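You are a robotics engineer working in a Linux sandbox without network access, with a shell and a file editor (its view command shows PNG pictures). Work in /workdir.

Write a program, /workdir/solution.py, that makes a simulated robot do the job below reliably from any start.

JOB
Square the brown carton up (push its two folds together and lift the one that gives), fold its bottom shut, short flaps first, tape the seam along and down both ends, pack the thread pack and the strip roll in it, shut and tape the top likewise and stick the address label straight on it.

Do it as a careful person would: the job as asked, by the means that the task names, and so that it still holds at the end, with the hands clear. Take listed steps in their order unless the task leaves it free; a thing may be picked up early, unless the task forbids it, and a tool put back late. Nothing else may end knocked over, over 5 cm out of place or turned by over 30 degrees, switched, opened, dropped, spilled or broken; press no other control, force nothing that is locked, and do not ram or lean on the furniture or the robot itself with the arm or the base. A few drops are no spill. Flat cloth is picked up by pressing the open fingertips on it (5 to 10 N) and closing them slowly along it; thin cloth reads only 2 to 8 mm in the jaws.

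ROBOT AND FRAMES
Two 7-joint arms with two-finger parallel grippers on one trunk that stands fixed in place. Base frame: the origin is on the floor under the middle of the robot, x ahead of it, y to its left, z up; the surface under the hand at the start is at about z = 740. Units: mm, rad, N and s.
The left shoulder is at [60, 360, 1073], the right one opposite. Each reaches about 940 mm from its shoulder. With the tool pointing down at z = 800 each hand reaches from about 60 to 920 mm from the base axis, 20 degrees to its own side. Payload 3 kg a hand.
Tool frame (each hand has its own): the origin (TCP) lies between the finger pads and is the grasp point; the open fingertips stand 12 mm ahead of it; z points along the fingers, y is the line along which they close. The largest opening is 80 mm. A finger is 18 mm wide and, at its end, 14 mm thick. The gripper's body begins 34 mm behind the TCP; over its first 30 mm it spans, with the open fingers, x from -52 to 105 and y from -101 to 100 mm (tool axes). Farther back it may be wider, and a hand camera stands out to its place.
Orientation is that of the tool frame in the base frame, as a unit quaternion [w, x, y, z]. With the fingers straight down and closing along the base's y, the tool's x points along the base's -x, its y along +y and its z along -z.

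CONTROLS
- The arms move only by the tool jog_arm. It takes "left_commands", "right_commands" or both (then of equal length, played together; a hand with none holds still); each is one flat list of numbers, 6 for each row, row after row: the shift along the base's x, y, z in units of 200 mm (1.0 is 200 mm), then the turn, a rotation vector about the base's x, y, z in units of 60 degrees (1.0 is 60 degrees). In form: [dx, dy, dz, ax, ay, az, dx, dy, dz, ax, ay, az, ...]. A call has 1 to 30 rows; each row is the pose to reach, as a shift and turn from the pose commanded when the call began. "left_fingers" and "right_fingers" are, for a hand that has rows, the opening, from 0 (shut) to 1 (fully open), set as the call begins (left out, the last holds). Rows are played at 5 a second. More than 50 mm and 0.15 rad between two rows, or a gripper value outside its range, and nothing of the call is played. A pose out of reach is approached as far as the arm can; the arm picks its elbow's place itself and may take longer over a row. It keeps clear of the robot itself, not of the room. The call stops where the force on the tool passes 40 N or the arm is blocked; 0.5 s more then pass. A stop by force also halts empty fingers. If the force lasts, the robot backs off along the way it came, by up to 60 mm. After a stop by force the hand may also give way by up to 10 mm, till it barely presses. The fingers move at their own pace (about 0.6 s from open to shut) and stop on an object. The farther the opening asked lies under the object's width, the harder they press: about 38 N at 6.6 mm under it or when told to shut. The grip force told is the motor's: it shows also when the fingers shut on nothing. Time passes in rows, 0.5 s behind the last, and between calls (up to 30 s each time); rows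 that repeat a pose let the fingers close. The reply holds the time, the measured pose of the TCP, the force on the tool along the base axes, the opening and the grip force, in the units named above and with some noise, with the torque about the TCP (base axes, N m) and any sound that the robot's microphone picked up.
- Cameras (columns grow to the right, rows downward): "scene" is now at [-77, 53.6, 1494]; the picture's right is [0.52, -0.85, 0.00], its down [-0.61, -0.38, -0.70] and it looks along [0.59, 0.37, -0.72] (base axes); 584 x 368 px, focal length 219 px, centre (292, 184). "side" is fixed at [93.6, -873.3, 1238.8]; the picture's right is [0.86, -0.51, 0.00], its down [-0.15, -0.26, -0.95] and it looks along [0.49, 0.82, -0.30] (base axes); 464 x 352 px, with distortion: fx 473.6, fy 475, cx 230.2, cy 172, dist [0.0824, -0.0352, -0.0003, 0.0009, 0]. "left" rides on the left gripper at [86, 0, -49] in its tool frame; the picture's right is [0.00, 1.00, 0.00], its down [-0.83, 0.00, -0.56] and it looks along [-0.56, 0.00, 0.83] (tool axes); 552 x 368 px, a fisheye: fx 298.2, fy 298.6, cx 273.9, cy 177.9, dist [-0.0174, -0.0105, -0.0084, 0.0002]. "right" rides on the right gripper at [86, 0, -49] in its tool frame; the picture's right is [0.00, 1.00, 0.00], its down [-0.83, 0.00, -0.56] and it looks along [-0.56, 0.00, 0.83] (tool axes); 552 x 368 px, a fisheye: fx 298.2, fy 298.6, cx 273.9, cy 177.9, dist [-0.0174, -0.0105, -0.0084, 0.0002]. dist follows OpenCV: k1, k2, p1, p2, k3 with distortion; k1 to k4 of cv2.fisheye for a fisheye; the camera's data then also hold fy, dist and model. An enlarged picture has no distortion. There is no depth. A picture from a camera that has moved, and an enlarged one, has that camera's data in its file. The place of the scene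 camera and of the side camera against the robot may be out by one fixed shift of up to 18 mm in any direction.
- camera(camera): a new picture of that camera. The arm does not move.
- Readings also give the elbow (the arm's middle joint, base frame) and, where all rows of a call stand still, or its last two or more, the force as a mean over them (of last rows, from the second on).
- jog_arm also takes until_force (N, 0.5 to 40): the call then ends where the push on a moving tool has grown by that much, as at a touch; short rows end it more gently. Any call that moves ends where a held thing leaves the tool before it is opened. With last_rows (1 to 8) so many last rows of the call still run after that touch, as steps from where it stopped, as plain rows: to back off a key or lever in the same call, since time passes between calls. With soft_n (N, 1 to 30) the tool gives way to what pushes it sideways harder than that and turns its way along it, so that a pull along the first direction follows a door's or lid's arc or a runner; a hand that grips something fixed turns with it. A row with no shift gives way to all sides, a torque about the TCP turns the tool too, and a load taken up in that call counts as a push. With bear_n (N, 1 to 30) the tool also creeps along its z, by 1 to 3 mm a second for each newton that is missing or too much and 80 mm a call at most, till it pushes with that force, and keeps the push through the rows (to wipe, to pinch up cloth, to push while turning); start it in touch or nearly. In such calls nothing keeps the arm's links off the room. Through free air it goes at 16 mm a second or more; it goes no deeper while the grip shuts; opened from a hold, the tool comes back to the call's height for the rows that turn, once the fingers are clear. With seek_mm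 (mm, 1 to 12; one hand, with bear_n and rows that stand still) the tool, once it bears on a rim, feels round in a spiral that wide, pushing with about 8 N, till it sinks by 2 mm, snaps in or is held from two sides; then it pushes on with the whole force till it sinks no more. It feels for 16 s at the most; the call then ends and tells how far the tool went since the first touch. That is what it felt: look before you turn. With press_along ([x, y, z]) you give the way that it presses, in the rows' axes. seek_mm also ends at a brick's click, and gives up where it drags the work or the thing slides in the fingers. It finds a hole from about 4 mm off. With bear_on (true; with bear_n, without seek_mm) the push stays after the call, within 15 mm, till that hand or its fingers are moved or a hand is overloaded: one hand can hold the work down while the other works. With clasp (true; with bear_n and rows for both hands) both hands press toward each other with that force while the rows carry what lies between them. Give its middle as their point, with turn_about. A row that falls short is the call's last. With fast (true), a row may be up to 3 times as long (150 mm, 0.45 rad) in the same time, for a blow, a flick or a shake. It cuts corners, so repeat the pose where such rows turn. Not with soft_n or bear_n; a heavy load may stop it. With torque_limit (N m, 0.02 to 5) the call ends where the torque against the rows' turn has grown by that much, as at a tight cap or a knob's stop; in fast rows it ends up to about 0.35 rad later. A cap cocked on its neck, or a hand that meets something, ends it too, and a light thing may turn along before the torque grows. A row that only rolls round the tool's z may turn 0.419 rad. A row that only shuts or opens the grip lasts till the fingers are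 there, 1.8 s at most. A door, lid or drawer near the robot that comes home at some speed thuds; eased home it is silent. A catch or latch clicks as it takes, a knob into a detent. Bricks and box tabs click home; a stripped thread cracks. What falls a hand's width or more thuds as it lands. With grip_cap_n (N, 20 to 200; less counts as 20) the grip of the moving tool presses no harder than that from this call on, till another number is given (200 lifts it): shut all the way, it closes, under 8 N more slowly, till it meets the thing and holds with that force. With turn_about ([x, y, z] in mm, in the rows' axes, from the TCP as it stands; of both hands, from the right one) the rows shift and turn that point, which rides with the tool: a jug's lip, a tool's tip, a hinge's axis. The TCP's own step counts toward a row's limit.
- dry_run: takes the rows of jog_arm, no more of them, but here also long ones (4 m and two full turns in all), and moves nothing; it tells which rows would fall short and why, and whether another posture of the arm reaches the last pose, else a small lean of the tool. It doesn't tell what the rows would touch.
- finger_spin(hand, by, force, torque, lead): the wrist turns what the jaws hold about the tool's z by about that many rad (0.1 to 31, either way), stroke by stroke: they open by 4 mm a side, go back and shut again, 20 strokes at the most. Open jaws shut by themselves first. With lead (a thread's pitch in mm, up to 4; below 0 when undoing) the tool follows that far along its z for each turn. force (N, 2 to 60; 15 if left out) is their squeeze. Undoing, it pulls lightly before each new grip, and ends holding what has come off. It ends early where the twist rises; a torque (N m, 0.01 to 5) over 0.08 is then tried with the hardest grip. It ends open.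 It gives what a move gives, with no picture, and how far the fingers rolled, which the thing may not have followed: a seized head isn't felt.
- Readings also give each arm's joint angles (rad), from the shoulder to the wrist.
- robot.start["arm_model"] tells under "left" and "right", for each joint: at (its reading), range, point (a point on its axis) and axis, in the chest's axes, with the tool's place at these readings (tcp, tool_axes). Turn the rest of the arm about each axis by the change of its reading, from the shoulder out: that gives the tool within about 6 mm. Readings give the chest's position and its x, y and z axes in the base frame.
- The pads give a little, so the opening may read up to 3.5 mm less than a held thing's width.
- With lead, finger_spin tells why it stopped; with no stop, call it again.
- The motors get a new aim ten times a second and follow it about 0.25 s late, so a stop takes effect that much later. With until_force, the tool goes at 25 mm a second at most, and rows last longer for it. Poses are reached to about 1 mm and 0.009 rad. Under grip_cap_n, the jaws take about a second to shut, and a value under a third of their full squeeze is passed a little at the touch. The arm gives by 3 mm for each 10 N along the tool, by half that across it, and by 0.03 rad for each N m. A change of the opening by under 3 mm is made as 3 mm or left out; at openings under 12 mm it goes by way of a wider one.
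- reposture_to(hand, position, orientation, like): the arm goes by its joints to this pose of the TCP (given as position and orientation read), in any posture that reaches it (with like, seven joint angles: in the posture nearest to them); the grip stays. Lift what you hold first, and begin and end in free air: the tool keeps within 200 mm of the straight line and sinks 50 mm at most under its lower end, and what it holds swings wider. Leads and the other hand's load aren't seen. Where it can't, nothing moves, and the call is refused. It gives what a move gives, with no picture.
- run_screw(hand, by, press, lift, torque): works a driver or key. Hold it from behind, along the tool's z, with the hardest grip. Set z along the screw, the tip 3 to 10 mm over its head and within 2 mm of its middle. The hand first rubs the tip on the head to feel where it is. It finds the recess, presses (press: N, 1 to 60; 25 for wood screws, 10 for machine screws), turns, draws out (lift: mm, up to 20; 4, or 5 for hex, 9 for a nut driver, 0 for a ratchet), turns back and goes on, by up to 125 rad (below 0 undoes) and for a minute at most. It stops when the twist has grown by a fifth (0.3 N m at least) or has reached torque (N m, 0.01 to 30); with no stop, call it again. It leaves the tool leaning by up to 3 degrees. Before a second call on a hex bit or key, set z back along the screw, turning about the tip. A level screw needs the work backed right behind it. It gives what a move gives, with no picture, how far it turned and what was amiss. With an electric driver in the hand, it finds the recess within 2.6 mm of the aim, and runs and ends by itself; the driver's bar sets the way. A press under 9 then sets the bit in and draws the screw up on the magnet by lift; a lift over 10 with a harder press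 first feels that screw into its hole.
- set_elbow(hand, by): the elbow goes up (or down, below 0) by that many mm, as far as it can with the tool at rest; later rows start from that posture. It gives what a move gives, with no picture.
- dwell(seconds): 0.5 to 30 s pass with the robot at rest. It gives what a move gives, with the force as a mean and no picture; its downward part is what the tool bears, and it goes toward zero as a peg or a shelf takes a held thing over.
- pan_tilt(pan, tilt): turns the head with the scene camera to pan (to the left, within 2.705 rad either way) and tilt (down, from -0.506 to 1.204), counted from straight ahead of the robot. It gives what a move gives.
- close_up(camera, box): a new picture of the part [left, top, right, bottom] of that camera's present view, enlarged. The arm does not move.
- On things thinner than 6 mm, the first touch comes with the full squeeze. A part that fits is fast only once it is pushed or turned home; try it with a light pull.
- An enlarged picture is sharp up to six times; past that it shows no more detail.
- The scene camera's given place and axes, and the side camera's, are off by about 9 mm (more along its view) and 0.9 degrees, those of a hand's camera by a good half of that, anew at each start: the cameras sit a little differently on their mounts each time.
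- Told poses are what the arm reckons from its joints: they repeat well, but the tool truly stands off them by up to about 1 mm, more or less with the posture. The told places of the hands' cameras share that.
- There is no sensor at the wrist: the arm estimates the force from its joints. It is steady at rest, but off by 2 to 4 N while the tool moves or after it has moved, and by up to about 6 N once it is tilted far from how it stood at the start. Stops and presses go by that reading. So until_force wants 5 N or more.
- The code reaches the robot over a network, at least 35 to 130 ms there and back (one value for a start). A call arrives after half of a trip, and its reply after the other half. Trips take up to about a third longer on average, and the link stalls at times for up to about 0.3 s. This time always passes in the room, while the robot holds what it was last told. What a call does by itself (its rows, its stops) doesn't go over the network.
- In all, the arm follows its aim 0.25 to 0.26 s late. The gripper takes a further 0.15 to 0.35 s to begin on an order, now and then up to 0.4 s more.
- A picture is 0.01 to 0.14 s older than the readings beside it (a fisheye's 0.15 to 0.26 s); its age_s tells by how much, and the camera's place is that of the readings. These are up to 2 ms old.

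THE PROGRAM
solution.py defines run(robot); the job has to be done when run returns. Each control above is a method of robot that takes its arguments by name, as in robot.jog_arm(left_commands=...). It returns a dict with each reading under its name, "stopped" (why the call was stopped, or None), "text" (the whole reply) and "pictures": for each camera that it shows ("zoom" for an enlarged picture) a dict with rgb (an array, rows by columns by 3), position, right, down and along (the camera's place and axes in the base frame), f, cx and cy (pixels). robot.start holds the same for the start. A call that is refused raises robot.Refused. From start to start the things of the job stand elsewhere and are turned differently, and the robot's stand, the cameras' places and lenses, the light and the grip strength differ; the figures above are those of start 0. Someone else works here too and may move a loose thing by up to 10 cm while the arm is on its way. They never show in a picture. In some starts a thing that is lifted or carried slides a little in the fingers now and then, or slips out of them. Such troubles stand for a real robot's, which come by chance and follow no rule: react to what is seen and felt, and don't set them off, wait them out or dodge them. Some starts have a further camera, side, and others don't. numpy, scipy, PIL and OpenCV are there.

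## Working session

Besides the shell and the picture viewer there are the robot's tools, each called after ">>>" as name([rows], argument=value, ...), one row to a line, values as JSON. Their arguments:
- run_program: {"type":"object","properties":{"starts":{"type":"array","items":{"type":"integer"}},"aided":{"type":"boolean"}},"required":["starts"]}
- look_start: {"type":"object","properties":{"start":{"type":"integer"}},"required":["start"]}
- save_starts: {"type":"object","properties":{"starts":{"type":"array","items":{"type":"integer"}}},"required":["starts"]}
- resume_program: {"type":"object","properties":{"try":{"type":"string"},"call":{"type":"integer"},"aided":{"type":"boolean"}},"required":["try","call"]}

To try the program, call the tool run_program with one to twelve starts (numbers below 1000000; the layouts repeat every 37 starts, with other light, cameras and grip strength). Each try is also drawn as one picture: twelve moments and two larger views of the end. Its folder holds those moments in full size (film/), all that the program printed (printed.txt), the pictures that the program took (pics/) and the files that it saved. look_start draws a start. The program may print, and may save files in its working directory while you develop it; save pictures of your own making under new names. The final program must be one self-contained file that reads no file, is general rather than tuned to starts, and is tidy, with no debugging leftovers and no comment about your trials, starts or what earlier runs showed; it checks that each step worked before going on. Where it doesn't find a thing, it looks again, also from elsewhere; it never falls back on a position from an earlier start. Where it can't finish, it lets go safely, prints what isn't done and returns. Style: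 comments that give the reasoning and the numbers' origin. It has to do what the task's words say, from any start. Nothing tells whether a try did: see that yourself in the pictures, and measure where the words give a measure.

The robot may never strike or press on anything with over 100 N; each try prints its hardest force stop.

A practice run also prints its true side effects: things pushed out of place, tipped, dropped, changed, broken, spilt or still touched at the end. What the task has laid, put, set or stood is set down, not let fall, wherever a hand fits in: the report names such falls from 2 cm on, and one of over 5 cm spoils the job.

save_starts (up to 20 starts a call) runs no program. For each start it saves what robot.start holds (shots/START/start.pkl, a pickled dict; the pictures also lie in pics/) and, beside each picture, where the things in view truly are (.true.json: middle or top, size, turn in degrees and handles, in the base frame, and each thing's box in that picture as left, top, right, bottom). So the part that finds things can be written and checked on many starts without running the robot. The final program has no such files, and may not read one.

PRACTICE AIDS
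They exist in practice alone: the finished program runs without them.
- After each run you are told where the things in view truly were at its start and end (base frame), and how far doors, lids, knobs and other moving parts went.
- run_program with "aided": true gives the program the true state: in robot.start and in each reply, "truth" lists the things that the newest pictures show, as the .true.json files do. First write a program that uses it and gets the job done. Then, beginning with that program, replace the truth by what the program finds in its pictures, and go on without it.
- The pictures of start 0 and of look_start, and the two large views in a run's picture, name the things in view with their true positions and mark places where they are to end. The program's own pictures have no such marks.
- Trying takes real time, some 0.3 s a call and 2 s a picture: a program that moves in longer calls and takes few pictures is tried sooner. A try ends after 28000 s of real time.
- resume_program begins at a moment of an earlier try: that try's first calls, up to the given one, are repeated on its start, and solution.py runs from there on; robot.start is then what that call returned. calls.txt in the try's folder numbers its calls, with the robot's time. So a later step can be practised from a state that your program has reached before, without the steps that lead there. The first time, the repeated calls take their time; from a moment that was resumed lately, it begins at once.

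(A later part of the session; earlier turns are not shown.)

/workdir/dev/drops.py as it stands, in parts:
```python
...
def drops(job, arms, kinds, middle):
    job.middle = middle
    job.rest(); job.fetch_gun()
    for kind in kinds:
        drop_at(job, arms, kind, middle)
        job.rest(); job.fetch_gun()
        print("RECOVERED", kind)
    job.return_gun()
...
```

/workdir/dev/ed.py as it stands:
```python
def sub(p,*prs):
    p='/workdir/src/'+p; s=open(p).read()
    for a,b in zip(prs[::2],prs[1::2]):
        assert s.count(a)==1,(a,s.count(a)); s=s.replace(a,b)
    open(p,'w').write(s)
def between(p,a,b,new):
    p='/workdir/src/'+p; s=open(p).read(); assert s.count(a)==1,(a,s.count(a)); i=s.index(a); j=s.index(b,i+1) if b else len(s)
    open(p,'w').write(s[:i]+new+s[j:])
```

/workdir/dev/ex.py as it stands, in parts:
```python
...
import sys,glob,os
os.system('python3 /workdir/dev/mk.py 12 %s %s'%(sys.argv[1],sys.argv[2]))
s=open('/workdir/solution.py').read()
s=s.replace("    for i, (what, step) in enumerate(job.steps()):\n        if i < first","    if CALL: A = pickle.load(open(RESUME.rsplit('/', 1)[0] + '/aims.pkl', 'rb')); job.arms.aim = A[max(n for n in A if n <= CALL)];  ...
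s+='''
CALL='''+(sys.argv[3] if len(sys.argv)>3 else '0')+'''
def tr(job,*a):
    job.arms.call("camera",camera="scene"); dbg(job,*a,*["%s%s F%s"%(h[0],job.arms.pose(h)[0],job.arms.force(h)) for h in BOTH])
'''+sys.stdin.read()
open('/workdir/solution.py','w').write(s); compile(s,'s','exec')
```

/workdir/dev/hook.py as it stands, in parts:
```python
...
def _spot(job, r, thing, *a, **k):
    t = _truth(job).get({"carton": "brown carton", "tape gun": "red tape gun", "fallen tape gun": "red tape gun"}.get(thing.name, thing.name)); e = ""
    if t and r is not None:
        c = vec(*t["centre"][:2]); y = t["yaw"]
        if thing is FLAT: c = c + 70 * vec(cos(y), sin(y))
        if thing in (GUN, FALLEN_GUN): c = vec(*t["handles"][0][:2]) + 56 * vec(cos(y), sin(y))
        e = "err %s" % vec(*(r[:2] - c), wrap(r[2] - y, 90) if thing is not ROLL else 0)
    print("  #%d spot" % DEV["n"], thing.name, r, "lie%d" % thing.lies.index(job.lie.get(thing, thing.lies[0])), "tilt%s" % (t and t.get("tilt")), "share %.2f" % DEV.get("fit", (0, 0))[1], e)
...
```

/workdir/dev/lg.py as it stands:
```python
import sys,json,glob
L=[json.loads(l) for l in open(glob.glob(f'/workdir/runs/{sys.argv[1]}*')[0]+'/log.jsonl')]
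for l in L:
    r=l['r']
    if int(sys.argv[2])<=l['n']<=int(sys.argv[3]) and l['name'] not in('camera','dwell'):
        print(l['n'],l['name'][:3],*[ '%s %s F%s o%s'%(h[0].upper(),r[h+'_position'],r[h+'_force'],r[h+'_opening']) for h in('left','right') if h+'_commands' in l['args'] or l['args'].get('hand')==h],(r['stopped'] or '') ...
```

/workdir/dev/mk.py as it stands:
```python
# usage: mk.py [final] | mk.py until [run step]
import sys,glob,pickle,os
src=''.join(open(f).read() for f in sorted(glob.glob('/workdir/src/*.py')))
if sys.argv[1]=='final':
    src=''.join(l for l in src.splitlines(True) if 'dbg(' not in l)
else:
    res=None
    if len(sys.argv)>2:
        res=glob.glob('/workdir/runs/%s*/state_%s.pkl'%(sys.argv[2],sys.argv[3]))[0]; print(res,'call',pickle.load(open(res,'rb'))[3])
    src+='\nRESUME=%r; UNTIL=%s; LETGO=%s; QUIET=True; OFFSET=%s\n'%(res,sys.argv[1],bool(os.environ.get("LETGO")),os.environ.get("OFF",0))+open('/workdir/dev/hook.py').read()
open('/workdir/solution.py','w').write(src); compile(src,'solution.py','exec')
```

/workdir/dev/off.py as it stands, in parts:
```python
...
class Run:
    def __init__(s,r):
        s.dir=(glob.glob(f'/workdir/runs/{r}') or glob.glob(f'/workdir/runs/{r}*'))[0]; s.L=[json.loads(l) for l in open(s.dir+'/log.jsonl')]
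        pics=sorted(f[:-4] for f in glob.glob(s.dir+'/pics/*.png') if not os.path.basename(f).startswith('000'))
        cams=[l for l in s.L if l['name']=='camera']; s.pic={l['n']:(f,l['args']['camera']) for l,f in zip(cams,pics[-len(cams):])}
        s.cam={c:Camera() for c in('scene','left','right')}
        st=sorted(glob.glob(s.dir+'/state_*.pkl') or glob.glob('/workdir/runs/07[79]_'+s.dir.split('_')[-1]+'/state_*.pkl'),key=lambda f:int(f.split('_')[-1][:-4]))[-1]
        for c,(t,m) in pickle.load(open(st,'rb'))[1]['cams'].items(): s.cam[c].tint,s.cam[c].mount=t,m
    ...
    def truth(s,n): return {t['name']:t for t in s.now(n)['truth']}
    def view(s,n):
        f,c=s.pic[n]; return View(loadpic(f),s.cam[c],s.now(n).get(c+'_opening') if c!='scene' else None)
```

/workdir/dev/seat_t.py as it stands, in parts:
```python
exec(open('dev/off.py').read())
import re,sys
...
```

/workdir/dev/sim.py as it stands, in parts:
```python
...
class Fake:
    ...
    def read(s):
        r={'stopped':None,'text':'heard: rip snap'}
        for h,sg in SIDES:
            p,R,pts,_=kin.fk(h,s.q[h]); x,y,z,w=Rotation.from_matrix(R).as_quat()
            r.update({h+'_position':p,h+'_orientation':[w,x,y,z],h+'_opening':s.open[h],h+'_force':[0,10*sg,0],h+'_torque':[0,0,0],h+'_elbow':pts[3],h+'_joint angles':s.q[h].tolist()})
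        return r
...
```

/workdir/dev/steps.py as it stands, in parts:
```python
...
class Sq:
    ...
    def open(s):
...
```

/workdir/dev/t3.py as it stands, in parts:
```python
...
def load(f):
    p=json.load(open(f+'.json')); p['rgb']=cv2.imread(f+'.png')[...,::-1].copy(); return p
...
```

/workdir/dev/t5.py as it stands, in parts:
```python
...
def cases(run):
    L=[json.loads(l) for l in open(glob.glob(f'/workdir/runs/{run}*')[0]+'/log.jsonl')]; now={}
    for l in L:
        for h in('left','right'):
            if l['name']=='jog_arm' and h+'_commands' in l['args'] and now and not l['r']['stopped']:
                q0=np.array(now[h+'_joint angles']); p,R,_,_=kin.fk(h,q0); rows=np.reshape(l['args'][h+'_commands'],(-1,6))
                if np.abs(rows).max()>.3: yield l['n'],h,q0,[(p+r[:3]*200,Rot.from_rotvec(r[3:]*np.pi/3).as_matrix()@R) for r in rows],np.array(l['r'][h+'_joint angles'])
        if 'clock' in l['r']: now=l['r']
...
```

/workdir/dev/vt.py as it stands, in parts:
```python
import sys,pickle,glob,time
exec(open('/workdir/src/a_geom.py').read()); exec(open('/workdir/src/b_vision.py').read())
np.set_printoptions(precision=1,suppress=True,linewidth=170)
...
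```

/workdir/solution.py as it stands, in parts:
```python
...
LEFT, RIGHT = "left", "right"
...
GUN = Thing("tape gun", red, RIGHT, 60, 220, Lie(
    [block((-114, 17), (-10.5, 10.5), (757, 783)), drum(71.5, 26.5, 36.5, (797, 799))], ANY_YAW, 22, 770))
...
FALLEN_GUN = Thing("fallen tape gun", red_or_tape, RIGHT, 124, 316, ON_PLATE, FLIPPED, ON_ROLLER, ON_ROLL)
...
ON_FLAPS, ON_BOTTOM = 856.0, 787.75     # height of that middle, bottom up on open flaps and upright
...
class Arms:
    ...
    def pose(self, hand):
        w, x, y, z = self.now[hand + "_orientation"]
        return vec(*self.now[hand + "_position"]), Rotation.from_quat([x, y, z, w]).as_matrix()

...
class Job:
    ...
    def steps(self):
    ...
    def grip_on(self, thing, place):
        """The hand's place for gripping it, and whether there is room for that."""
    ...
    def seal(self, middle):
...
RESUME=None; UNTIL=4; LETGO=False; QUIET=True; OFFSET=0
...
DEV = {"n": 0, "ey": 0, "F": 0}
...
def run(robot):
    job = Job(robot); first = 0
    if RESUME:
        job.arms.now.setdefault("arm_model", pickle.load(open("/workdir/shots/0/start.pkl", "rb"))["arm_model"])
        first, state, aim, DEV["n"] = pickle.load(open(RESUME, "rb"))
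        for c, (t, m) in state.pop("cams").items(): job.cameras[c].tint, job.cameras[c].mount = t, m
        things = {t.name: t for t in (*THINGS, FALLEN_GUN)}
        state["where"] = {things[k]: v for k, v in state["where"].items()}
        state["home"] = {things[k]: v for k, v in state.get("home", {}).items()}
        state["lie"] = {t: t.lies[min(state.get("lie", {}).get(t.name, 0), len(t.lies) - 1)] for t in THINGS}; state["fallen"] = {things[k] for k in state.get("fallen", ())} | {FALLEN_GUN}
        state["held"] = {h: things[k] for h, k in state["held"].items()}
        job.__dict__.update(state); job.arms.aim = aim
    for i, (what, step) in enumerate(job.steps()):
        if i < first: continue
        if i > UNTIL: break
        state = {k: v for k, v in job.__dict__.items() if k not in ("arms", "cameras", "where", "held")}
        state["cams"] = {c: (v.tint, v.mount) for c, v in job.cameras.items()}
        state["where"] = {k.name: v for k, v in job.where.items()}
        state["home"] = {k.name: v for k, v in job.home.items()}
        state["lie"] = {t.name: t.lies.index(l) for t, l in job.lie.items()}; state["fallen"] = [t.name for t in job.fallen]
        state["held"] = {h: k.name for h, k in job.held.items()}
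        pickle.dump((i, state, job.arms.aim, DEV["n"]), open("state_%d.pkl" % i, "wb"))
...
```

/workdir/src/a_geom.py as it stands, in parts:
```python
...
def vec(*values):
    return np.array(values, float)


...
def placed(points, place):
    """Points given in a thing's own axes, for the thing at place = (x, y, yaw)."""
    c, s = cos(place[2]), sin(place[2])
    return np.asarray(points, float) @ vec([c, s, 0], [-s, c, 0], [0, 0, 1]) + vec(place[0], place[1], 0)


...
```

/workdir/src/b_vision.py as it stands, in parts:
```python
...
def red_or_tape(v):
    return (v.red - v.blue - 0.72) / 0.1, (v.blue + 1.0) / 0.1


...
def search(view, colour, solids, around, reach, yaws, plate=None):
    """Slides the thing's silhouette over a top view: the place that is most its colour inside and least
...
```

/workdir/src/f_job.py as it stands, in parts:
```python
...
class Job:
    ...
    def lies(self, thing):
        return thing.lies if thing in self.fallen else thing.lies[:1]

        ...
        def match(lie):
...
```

View /workdir/dev/m.png

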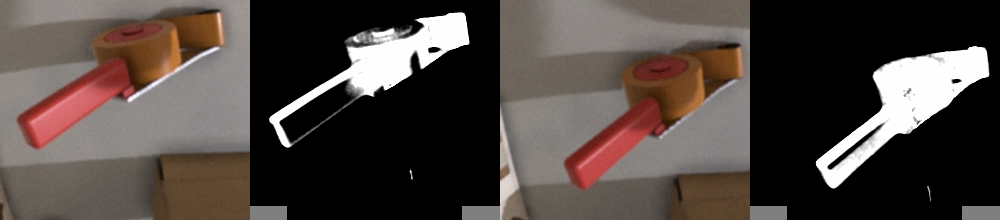

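```bash
cd /workdir; cat > /tmp/e5.py <<'E'
exec(open('dev/ed.py').read())
sub('b_vision.py','''    return (v.red - v.blue - 0.72) / 0.1, (v.blue + 1.0) / 0.1
''','''    return (v.red - 0.42 - np.minimum(v.blue + 0.3, 0)) / 0.1, (v.blue + 1.0) / 0.1, (0.25 - v.blue) / 0.1
''')
E
python3 /tmp/e5.py; cat > /tmp/t2.py <<'E'
exec(open('dev/off.py').read())
import re
from multiprocessing import Pool
def job(name):
    R=Run(name); o=[]
    ns=[int(re.match(r' *#(\d+)',l).group(1)) for l in open('runs/%s/printed.txt'%name) if 'spot fallen' in l and 'None' not in l][:12]
    for n in ns:
        v=R.view(n); g=R.truth(n).get('red tape gun'); out=[]
        if not g: continue
        for lie in FALLEN_GUN.lies:
            p=vec(*g['centre'][:2],0)+(40,30,0)
            for span in (200,20): p,m=search(v,red_or_tape,lie.solids,p,span,lie.yaws,lie.plate)
            out.append((m,p,lie))
        out.sort(key=lambda o:-o[0]); m,p,lie=out[0]; h=placed(vec(-37 if lie is ON_HEAD else -56,0,0),p)[:2]-g['handles'][0][:2]
        o.append('t%d:L%d %.2f+%.2f e%d'%(g['tilt'],FALLEN_GUN.lies.index(lie),m,m-out[1][0],np.linalg.norm(h)))
    return name[4:]+' '+' | '.join(o)
cv2.setNumThreads(1)
with Pool(4) as P: print('\n'.join(P.map(job,[d[5:] for d in sorted(glob.glob('runs/109_*'))])))
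E
OMP_NUM_THREADS=1 python3 /tmp/t2.py
```

```text
start1 t0:L0 0.84+0.14 e2 | t0:L0 0.77+0.16 e2 | t0:L0 0.78+0.16 e1 | t90:L3 0.78+0.16 e1 | t90:L3 0.78+0.16 e1 | t0:L0 0.80+0.14 e1 | t0:L0 0.79+0.21 e1 | t0:L0 0.83+0.20 e3 | t0:L0 0.78+0.17 e1 | t0:L0 0.79+0.19 e2 | t175:L1 0.60+0.29 e1 | t174:L1 0.60+0.29 e5
start11 t0:L0 0.83+0.17 e2 | t0:L0 0.79+0.22 e3 | t0:L0 0.81+0.21 e0 | t0:L0 0.78+0.12 e3 | t0:L0 0.72+0.10 e0 | t0:L0 0.76+0.14 e1
start14 t174:L1 0.62+0.31 e1 | t176:L1 0.67+0.35 e2 | t176:L1 0.66+0.35 e5
start18 t176:L1 0.65+0.35 e4 | t176:L1 0.68+0.37 e2 | t176:L1 0.68+0.37 e1
start22 t0:L0 0.82+0.12 e4 | t0:L0 0.76+0.14 e4 | t0:L0 0.77+0.16 e4 | t90:L4 0.84+0.31 e3 | t90:L4 0.80+0.25 e0 | t90:L4 0.85+0.33 e3 | t90:L4 0.81+0.27 e3 | t90:L4 0.84+0.31 e3 | t90:L4 0.83+0.33 e3 | t90:L4 0.76+0.19 e0 | t90:L4 0.82+0.29 e5 | t90:L4 0.79+0.30 e3
start24 t90:L3 0.72+0.15 e3 | t90:L3 0.73+0.13 e3 | t176:L1 0.66+0.33 e4 | t176:L1 0.68+0.36 e0
start27 t90:L3 0.76+0.14 e2 | t0:L0 0.79+0.15 e1 | t0:L0 0.78+0.19 e1 | t28:L0 0.67+0.01 e49 | t28:L0 0.72+0.18 e30 | t26:L0 0.68+0.02 e46 | t26:L0 0.71+0.17 e31 | t23:L0 0.68+0.02 e43 | t23:L0 0.72+0.17 e28 | t0:L0 0.76+0.10 e4 | t0:L0 0.79+0.17 e1 | t0:L0 0.76+0.14 e1
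start3 t0:L0 0.81+0.23 e3 | t0:L0 0.76+0.21 e1 | t90:L4 0.88+0.33 e0 | t90:L4 0.87+0.30 e0
start30 t0:L0 0.75+0.14 e2 | t0:L0 0.75+0.16 e1
start33 t0:L0 0.75+0.02 e1 | t0:L0 0.72+0.12 e1
start6 t176:L1 0.59+0.31 e3 | t175:L1 0.64+0.31 e2 | t176:L1 0.65+0.33 e0
start8 
```

```bash
cd /workdir; cat > dev/multi.py <<'E'
# multi.py STEP run:call ... < body(exp) : one solution.py for several resumes (picked by the clock)
import sys,glob,os,json
os.system('python3 /workdir/dev/mk.py 12')
s=open('/workdir/solution.py').read(); cases={}
for a in sys.argv[2:]:
    r,c=a.split(':'); d=glob.glob('/workdir/runs/'+r)[0]
    clock=[json.loads(l) for l in open(d+'/log.jsonl')][int(c)-1]; assert clock['n']==int(c)
    cases[clock['r']['clock']]=(d+'/state_%s.pkl'%sys.argv[1],int(c))
s=s.replace("    job = Job(robot); first = 0\n","    global RESUME, CALL\n    RESUME, CALL = CASES[min(CASES, key=lambda c: abs(c - robot.start['clock']))]\n    job = Job(robot); first = 0\n")
s=s.replace("    for i, (what, step) in enumerate(job.steps()):\n        if i < first","""    A = pickle.load(open(RESUME.rsplit('/', 1)[0] + '/aims.pkl', 'rb')); job.arms.aim = A[max(n for n in A if n <= CALL)]; DEV['n'] = CALL
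    try: exp(job, job.arms); print('EXP OK')
    except (Trouble, robot.Refused) as e:
        import traceback; traceback.print_exc(limit=-4, file=sys.stdout); print('FAILED', e, '@', DEV['n'])
    return print(' ' * 3000, 'END')
    for i, (what, step) in enumerate(job.steps()):\n        if i < first""")
s+='\nCASES=%r\n'%cases+open('/workdir/dev/drops.py').read()+sys.stdin.read()
open('/workdir/solution.py','w').write(s); compile(s,'s','exec')
E
cat > dev/exp_fallen.py <<'E'
def exp(job, arms):
    job.carton = job.bench.copy(); job.middle = ON_FLAPS
    place = job.where[GUN]; (x, y, yaw), _ = job.grip_on(GUN, place); job.home[GUN] = place, vec(x, y, 770), yaw
    job.fallen.add(GUN); job.where[GUN] = vec(*arms.pose(RIGHT)[0][:2], 0)
    job.seal(ON_FLAPS)
E
python3 dev/multi.py 4 109_start33:258 109_start3:298 109_start24:289 109_start11:333 < dev/exp_fallen.py
```

```text
(no output)
```

>>> resume_program(try="109_start33", call=258, aided=true)

```text
start 33: the program ran to its end; ended at 532 s after 24 calls; force stops 1, the hardest at 40 N; side effects: none; picture: runs/110_start33/film.png
truly, at the start (base frame, mm): brown carton middle [550.0, 52.0, 742.0], turned -94.0 degrees; thread pack middle [655.0, 309.0, 765.0], turned -44.0 degrees; brown carton inside top [510.0, 55.0, 813.0], turned -94.0 degrees; strip roll middle [491.0, 242.0, 765.0], turned 6.0 degrees; address label middle [788.0, 355.0, 815.0], turned -71.0 degrees; brown carton back wall middle [541.0, -88.0, 751.0], turned to 178.0 degrees (shut 90.0, open 0.0); brown carton back bottom flap middle [459.0, -82.0, 751.0], turned to 0.0 degrees (shut 90.0, open 0.0); brown carton left wall middle [552.0, 82.0, 748.0], turned to 2.0 degrees (shut 90.0, open 0.0);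 brown carton front bottom flap middle [469.0, 57.0, 742.0], turned to 0.0 degrees (shut 90.0, open 0.0); brown carton left bottom flap middle [475.0, 87.0, 748.0], turned to 0.0 degrees (shut 90.0, open 0.0); brown carton back top flap middle [622.0, -93.0, 751.0], turned to 0.0 degrees (shut 90.0, open 0.0); brown carton front top flap middle [631.0, 47.0, 742.0], turned to 0.0 degrees (shut 90.0, open 0.0); brown carton left top flap middle [629.0, 77.0, 748.0], turned to 0.0 degrees (shut 90.0, open 0.0); carton leaflet middle [865.0, 7.0, 873.0], turned -100.0 degrees; label feeder middle [813.0, 364.0, 777.0], turned -71.0 degrees
truly, at the end (base frame, mm): brown carton middle [439.0, 183.0, 856.0], turned -172.0 degrees; thread pack middle [655.0, 309.0, 765.0], turned -44.0 degrees; brown carton inside top [450.0, 112.0, 896.0], turned -172.0 degrees; strip roll middle [532.0, 404.0, 765.0], turned 21.0 degrees; address label middle [788.0, 355.0, 815.0], turned -71.0 degrees; red tape gun middle [601.0, 25.0, 769.0], turned -160.0 degrees; brown carton back top flap middle [454.0, 40.0, 775.0], turned to -0.0 degrees (shut 90.0, open 0.0); brown carton back wall middle [454.0, 40.0, 856.0], turned to 92.6 degrees (shut 90.0, open 0.0); brown carton left top flap middle [547.0, 126.0, 779.0], turned to 0.0 degrees (shut 90.0, open 0.0); brown carton left wall middle [547.0, 126.0, 856.0], turned to 87.4 degrees (shut 90.0, open 0.0); brown carton left bottom flap middle [512.0, 123.0, 897.0], turned to 92.7 degrees (shut 90.0, open 0.0); brown carton back bottom flap middle [450.0, 67.0, 925.0], turned to 49.6 degrees (shut 90.0, open 0.0); brown carton right bottom flap middle [381.0, 100.0, 896.0], turned to 93.6 degrees (shut 90.0, open 0.0); brown carton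 front top flap middle [439.0, 183.0, 775.0], turned to 0.6 degrees (shut 90.0, open 0.0); brown carton front bottom flap middle [443.0, 156.0, 925.0], turned to 49.6 degrees (shut 90.0, open 0.0); brown carton right top flap middle [346.0, 97.0, 779.0], turned to 0.0 degrees (shut 90.0, open 0.0)
truly, parts that move: brown carton back wall turns from 90 (shut) to 0 (open) degrees: 178 at the start, 45.3 to 178 on the way, 92.6 at the end; brown carton back bottom flap turns from 90 (shut) to 0 (open) degrees: 0 at the start, -0.3 to 90.4 on the way, 49.6 at the end; brown carton left wall turns from 90 (shut) to 0 (open) degrees: 2 at the start, 2 to 134.7 on the way, 87.4 at the end; brown carton front bottom flap turns from 90 (shut) to 0 (open) degrees: 0 at the start, 0 to 90.2 on the way, 49.6 at the end; brown carton left bottom flap turns from 90 (shut) to 0 (open) degrees: 0 at the start, 0 to 165.3 on the way, 92.7 at the end; brown carton back top flap turns from 90 (shut) to 0 (open) degrees: 0 at the start, -0.3 to 0.6 on the way, -0 at the end; brown carton front top flap turns from 90 (shut) to 0 (open) degrees: 0 at the start, -0.3 to 0.7 on the way, 0.6 at the end; brown carton left top flap turns from 90 (shut) to 0 (open) degrees: 0 at the start, 0 to 0 on the way, 0 at the end
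                                                                                                                                                                                                                                                                                                                                                                                                                                                                                                                                                                                                                                                                                                                                                                                                                                                                                                                                                                                                                                                                                                                                                                                                                                                                                                                                                                                                                                                                                                                                                                                                                                                                                                                                                                                                                                                                                                                                                                                                                                                                                                                                                                                                                                                                                                                                                                                                                                                                                                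                                                                                                END
```

>>> resume_program(try="109_start3", call=298, aided=true)

```text
start 3: the program ran to its end; ended at 889 s after 150 calls; force stops 0; side effects: none; picture: runs/111_start3/film.png
truly, at the start (base frame, mm): brown carton middle [644.0, 91.0, 742.0], turned -67.0 degrees; thread pack middle [578.0, 353.0, 765.0], turned 93.0 degrees; brown carton inside top [608.0, 76.0, 813.0], turned -67.0 degrees; strip roll middle [729.0, 386.0, 765.0], turned -108.0 degrees; address label middle [921.0, 322.0, 815.0], turned -112.0 degrees; brown carton back bottom flap middle [624.0, -69.0, 751.0], turned to 0.0 degrees (shut 90.0, open 0.0); brown carton front bottom flap middle [569.0, 59.0, 742.0], turned to 0.0 degrees (shut 90.0, open 0.0); brown carton left bottom flap middle [561.0, 88.0, 748.0], turned to 0.0 degrees (shut 90.0, open 0.0); brown carton right bottom flap middle [640.0, -96.0, 744.0], turned to -0.0 degrees (shut 90.0, open 0.0); brown carton back wall middle [699.0, -38.0, 751.0], turned to 178.0 degrees (shut 90.0, open 0.0); brown carton left wall middle [632.0, 119.0, 748.0], turned to 2.0 degrees (shut 90.0, open 0.0); brown carton back top flap middle [774.0, -6.0, 751.0], turned to 0.0 degrees (shut 90.0, open 0.0); brown carton left top flap middle [704.0, 149.0, 748.0], turned to 0.0 degrees (shut 90.0, open 0.0); brown carton front top flap middle [719.0, 123.0, 742.0], turned to 0.0 degrees (shut 90.0, open 0.0)
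truly, at the end (base frame, mm): brown carton middle [452.0, 131.0, 856.0], turned -180.0 degrees; thread pack middle [559.0, 396.0, 765.0], turned -180.0 degrees; brown carton inside top [452.0, 60.0, 896.0], turned -180.0 degrees; strip roll middle [729.0, 386.0, 765.0], turned -108.0 degrees; address label middle [921.0, 322.0, 815.0], turned -112.0 degrees; brown carton back bottom flap middle [450.0, 23.0, 902.0], turned to 90.6 degrees (shut 90.0, open 0.0); brown carton front bottom flap middle [452.0, 96.0, 902.0], turned to 90.4 degrees (shut 90.0, open 0.0); brown carton back wall middle [450.0, -12.0, 856.0], turned to 90.8 degrees (shut 90.0, open 0.0); brown carton right bottom flap middle [385.0, 59.0, 895.0], turned to 94.5 degrees (shut 90.0, open 0.0); brown carton left bottom flap middle [517.0, 60.0, 895.0], turned to 95.2 degrees (shut 90.0, open 0.0); brown carton left wall middle [553.0, 60.0, 856.0], turned to 89.2 degrees (shut 90.0, open 0.0); brown carton right wall middle [349.0, 59.0, 856.0], turned to 89.2 degrees (shut 90.0, open 0.0); brown carton front top flap middle [452.0, 131.0, 775.0], turned to 0.2 degrees (shut 90.0, open 0.0); brown carton back top flap middle [450.0, -12.0, 775.0], turned to 0.8 degrees (shut 90.0, open 0.0); brown carton left top flap middle [553.0, 60.0, 779.0], turned to 0.1 degrees (shut 90.0, open 0.0); brown carton right top flap middle [349.0, 59.0, 779.0], turned to -0.0 degrees (shut 90.0, open 0.0)
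truly, parts that move: brown carton back bottom flap turns from 90 (shut) to 0 (open) degrees: 0 at the start, -0.1 to 90.7 on the way, 90.6 at the end; brown carton front bottom flap turns from 90 (shut) to 0 (open) degrees: 0 at the start, 0 to 90.4 on the way, 90.4 at the end; brown carton left bottom flap turns from 90 (shut) to 0 (open) degrees: 0 at the start, 0 to 169 on the way, 95.2 at the end; brown carton right bottom flap turns from 90 (shut) to 0 (open) degrees: -0 at the start, -0 to 162.2 on the way, 94.5 at the end; brown carton back wall turns from 90 (shut) to 0 (open) degrees: 178 at the start, 45.4 to 178 on the way, 90.8 at the end; brown carton left wall turns from 90 (shut) to 0 (open) degrees: 2 at the start, 2 to 134.6 on the way, 89.2 at the end; brown carton back top flap turns from 90 (shut) to 0 (open) degrees: 0 at the start, -0.1 to 1.6 on the way, 0.8 at the end; brown carton left top flap turns from 90 (shut) to 0 (open) degrees: 0 at the start, 0 to 0.1 on the way, 0.1 at the end
                                                                                                                                                                                                                                                                                                                                                                                                                                                                                                                                                                                                                                                                                                                                                                                                                                                                                                                                                                                                                                                                                                                                                                                                                                                                                                                                                                                                                          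                                                                                                                                                                                                                                                                                                                                                                                                                                                                                                                                                                                                                                                                                                                                                                                                                                                                                                                                                                                                                                                                                                                                                                      END
```

>>> resume_program(try="109_start24", call=289, aided=true)

```text
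start 24: the program ran to its end; ended at 587 s after 23 calls; force stops 1, the hardest at 40 N; side effects: none; picture: runs/112_start24/film.png
truly, at the start (base frame, mm): brown carton middle [671.0, 47.0, 742.0], turned -82.0 degrees; thread pack middle [504.0, 389.0, 765.0], turned 107.0 degrees; brown carton inside top [632.0, 42.0, 813.0], turned -82.0 degrees; strip roll middle [456.0, 222.0, 765.0], turned 135.0 degrees; address label middle [706.0, 319.0, 815.0], turned -66.0 degrees; brown carton back bottom flap middle [610.0, -103.0, 751.0], turned to 0.0 degrees (shut 90.0, open 0.0); brown carton right bottom flap middle [618.0, -132.0, 744.0], turned to -0.0 degrees (shut 90.0, open 0.0); brown carton back wall middle [691.0, -91.0, 751.0], turned to 178.0 degrees (shut 90.0, open 0.0); brown carton right wall middle [695.0, -121.0, 744.0], turned to 2.0 degrees (shut 90.0, open 0.0); brown carton front bottom flap middle [590.0, 36.0, 742.0], turned to 0.0 degrees (shut 90.0, open 0.0); brown carton left bottom flap middle [590.0, 66.0, 748.0], turned to 0.0 degrees (shut 90.0, open 0.0); brown carton left wall middle [666.0, 77.0, 748.0], turned to 2.0 degrees (shut 90.0, open 0.0); brown carton back top flap middle [771.0, -80.0, 751.0], turned to 0.0 degrees (shut 90.0, open 0.0); brown carton right top flap middle [771.0, -110.0, 744.0], turned to -0.0 degrees (shut 90.0, open 0.0); label feeder middle [730.0, 329.0, 777.0], turned -66.0 degrees; brown carton front top flap middle [751.0, 59.0, 742.0], turned to 0.0 degrees (shut 90.0, open 0.0)
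truly, at the end (base frame, mm): brown carton middle [333.0, 131.0, 856.0], turned -179.0 degrees; thread pack middle [687.0, 176.0, 765.0], turned 180.0 degrees; brown carton inside top [334.0, 59.0, 896.0], turned -179.0 degrees; strip roll middle [602.0, 424.0, 765.0], turned 150.0 degrees; address label middle [706.0, 319.0, 815.0], turned -66.0 degrees; red tape gun middle [667.0, 71.0, 789.0], turned -175.0 degrees; brown carton left wall middle [435.0, 61.0, 856.0], turned to 88.9 degrees (shut 90.0, open 0.0); brown carton left top flap middle [434.0, 61.0, 779.0], turned to 1.4 degrees (shut 90.0, open 0.0); brown carton left bottom flap middle [399.0, 61.0, 895.0], turned to 94.5 degrees (shut 90.0, open 0.0); carton leaflet middle [917.0, 6.0, 873.0], turned -89.0 degrees; label feeder middle [730.0, 329.0, 777.0], turned -66.0 degrees; brown carton front bottom flap middle [333.0, 104.0, 925.0], turned to 49.8 degrees (shut 90.0, open 0.0); brown carton back wall middle [333.0, -13.0, 856.0], turned to 91.1 degrees (shut 90.0, open 0.0); brown carton back bottom flap middle [333.0, 14.0, 925.0], turned to 49.8 degrees (shut 90.0, open 0.0); brown carton front top flap middle [333.0, 130.0, 775.0], turned to 1.1 degrees (shut 90.0, open 0.0); brown carton back top flap middle [333.0, -13.0, 775.0], turned to -0.1 degrees (shut 90.0, open 0.0)
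truly, parts that move: brown carton back bottom flap turns from 90 (shut) to 0 (open) degrees: 0 at the start, -0.1 to 90.4 on the way, 49.8 at the end; brown carton right bottom flap turns from 90 (shut) to 0 (open) degrees: -0 at the start, -0 to 163.2 on the way, 91.7 at the end; brown carton back wall turns from 90 (shut) to 0 (open) degrees: 178 at the start, 45.6 to 178 on the way, 91.1 at the end; brown carton right wall turns from 90 (shut) to 0 (open) degrees: 2 at the start, 2 to 134.4 on the way, 88.9 at the end; brown carton front bottom flap turns from 90 (shut) to 0 (open) degrees: 0 at the start, 0 to 90.5 on the way, 49.8 at the end; brown carton left bottom flap turns from 90 (shut) to 0 (open) degrees: 0 at the start, 0 to 168.1 on the way, 94.5 at the end; brown carton left wall turns from 90 (shut) to 0 (open) degrees: 2 at the start, 2 to 134.4 on the way, 88.9 at the end; brown carton back top flap turns from 90 (shut) to 0 (open) degrees: 0 at the start, -0.2 to 0.5 on the way, -0.1 at the end
                                                                                                                                                                                                                                                                                                                                                                                                                                                                                                                                                                                                                                                                                                                                                                                                                                                                                                                                                                                                                                                                                                                                                                                                                                                                                                                                                                                                                       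                                                                                                                                                                                                                                                                                                                                                                                                                                                                                                                                                                                                                                                                                                                                                                                                                                                                                                                                                                                                                                                                                                                                                                         END
```

```bash
cd /workdir; cat > dev/q.sh <<'E'
# q.sh glob : one line per run of the notable events
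cd /workdir; for R in $(ls -d runs/$1); do echo -n "== ${R#runs/} "; grep -E "${2:-KINDS|DROP|RECOVERED|FAILED|SLIP|DRAW|FLIP|TOPPLE|REALIGN|REFUSED|EXP OK|stopped in|spot fallen}" $R/printed.txt | grep -v "run_path\|print(" | sed 's/ bbf.*//; s/; the commanded pose.*//; s/spot fallen tape gun/G/; s/ share.*//; s/(the readings.*//; s/\.[0-9]*//g; s/  */ /g' | cut -c1-130 | tr '\n' '|' | cut -c1-${3:-1500}; echo; done
E
sh dev/q.sh "11[012]_*"
```

```text
== 110_start33  #273 G [629 52 200 ] lie0 tilt0| #277 G [631 54 200 ] lie0 tilt0| #282 jog_arm stopped in row 3 (right hand): the force on the tool passed its limit at 40 N |FAILED stopped in row 3 (right hand): the force on the tool passed its limit at 40 N |

== 111_start3  #313 G [ 602 -157 160 ] lie4 tilt90| #317 G [ 598 -158 165 ] lie4 tilt90| #326 FLIP| #331 G [ 502 -307 90] lie2 tilt90| #338 TOPPLE| #343 G [ 498 -311 110] lie0 tilt0|EXP OK|

== 112_start24  #304 G [705 75 185 ] lie3 tilt90| #308 G [704 77 185 ] lie3 tilt90| #312 jog_arm stopped in row 2 (right hand): the force on the tool passed its limit at 40 N |FAILED stopped in row 2 (right hand): the force on the tool passed its limit at 40 N |
```

```bash
cd /workdir; ls runs | tail -5; python3 dev/lg.py 110_start33 276 284; python3 dev/lg.py 112_start24 307 313
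```

```text
109_start6
109_start8
110_start33
111_start3
112_start24
278 rep R [570.8, -13.7, 1020.1] F[0.3, -1.6, -0.5] o80.0 
279 jog R [571.1, -14.3, 930.1] F[0.3, 0.3, 0.6] o0.0 
280 jog R [570.9, -13.8, 862.0] F[0.9, -3.0, -1.3] o0.0 
281 jog R [571.7, -14.2, 811.0] F[2.0, -1.3, -0.1] o0.0 stopped in row 15 (right hand): the force on the tool change
282 jog R [571.9, -13.9, 811.2] F[1.3, -0.6, 0.4] o9.4 stopped in row 3 (right hand): the force on the tool passed 
309 rep R [628.0, 71.0, 1019.7] F[-1.0, 1.1, 3.6] o80.1 
310 jog R [627.7, 70.1, 929.7] F[0.0, 1.5, 2.4] o0.0 
311 jog R [627.8, 70.9, 859.4] F[-1.7, 0.8, 2.8] o0.0 stopped in row 20 (right hand): the force on the tool change
312 jog R [628.1, 70.8, 859.5] F[0.7, 0.8, 2.1] o0.0 stopped in row 2 (right hand): the force on the tool passed 
```

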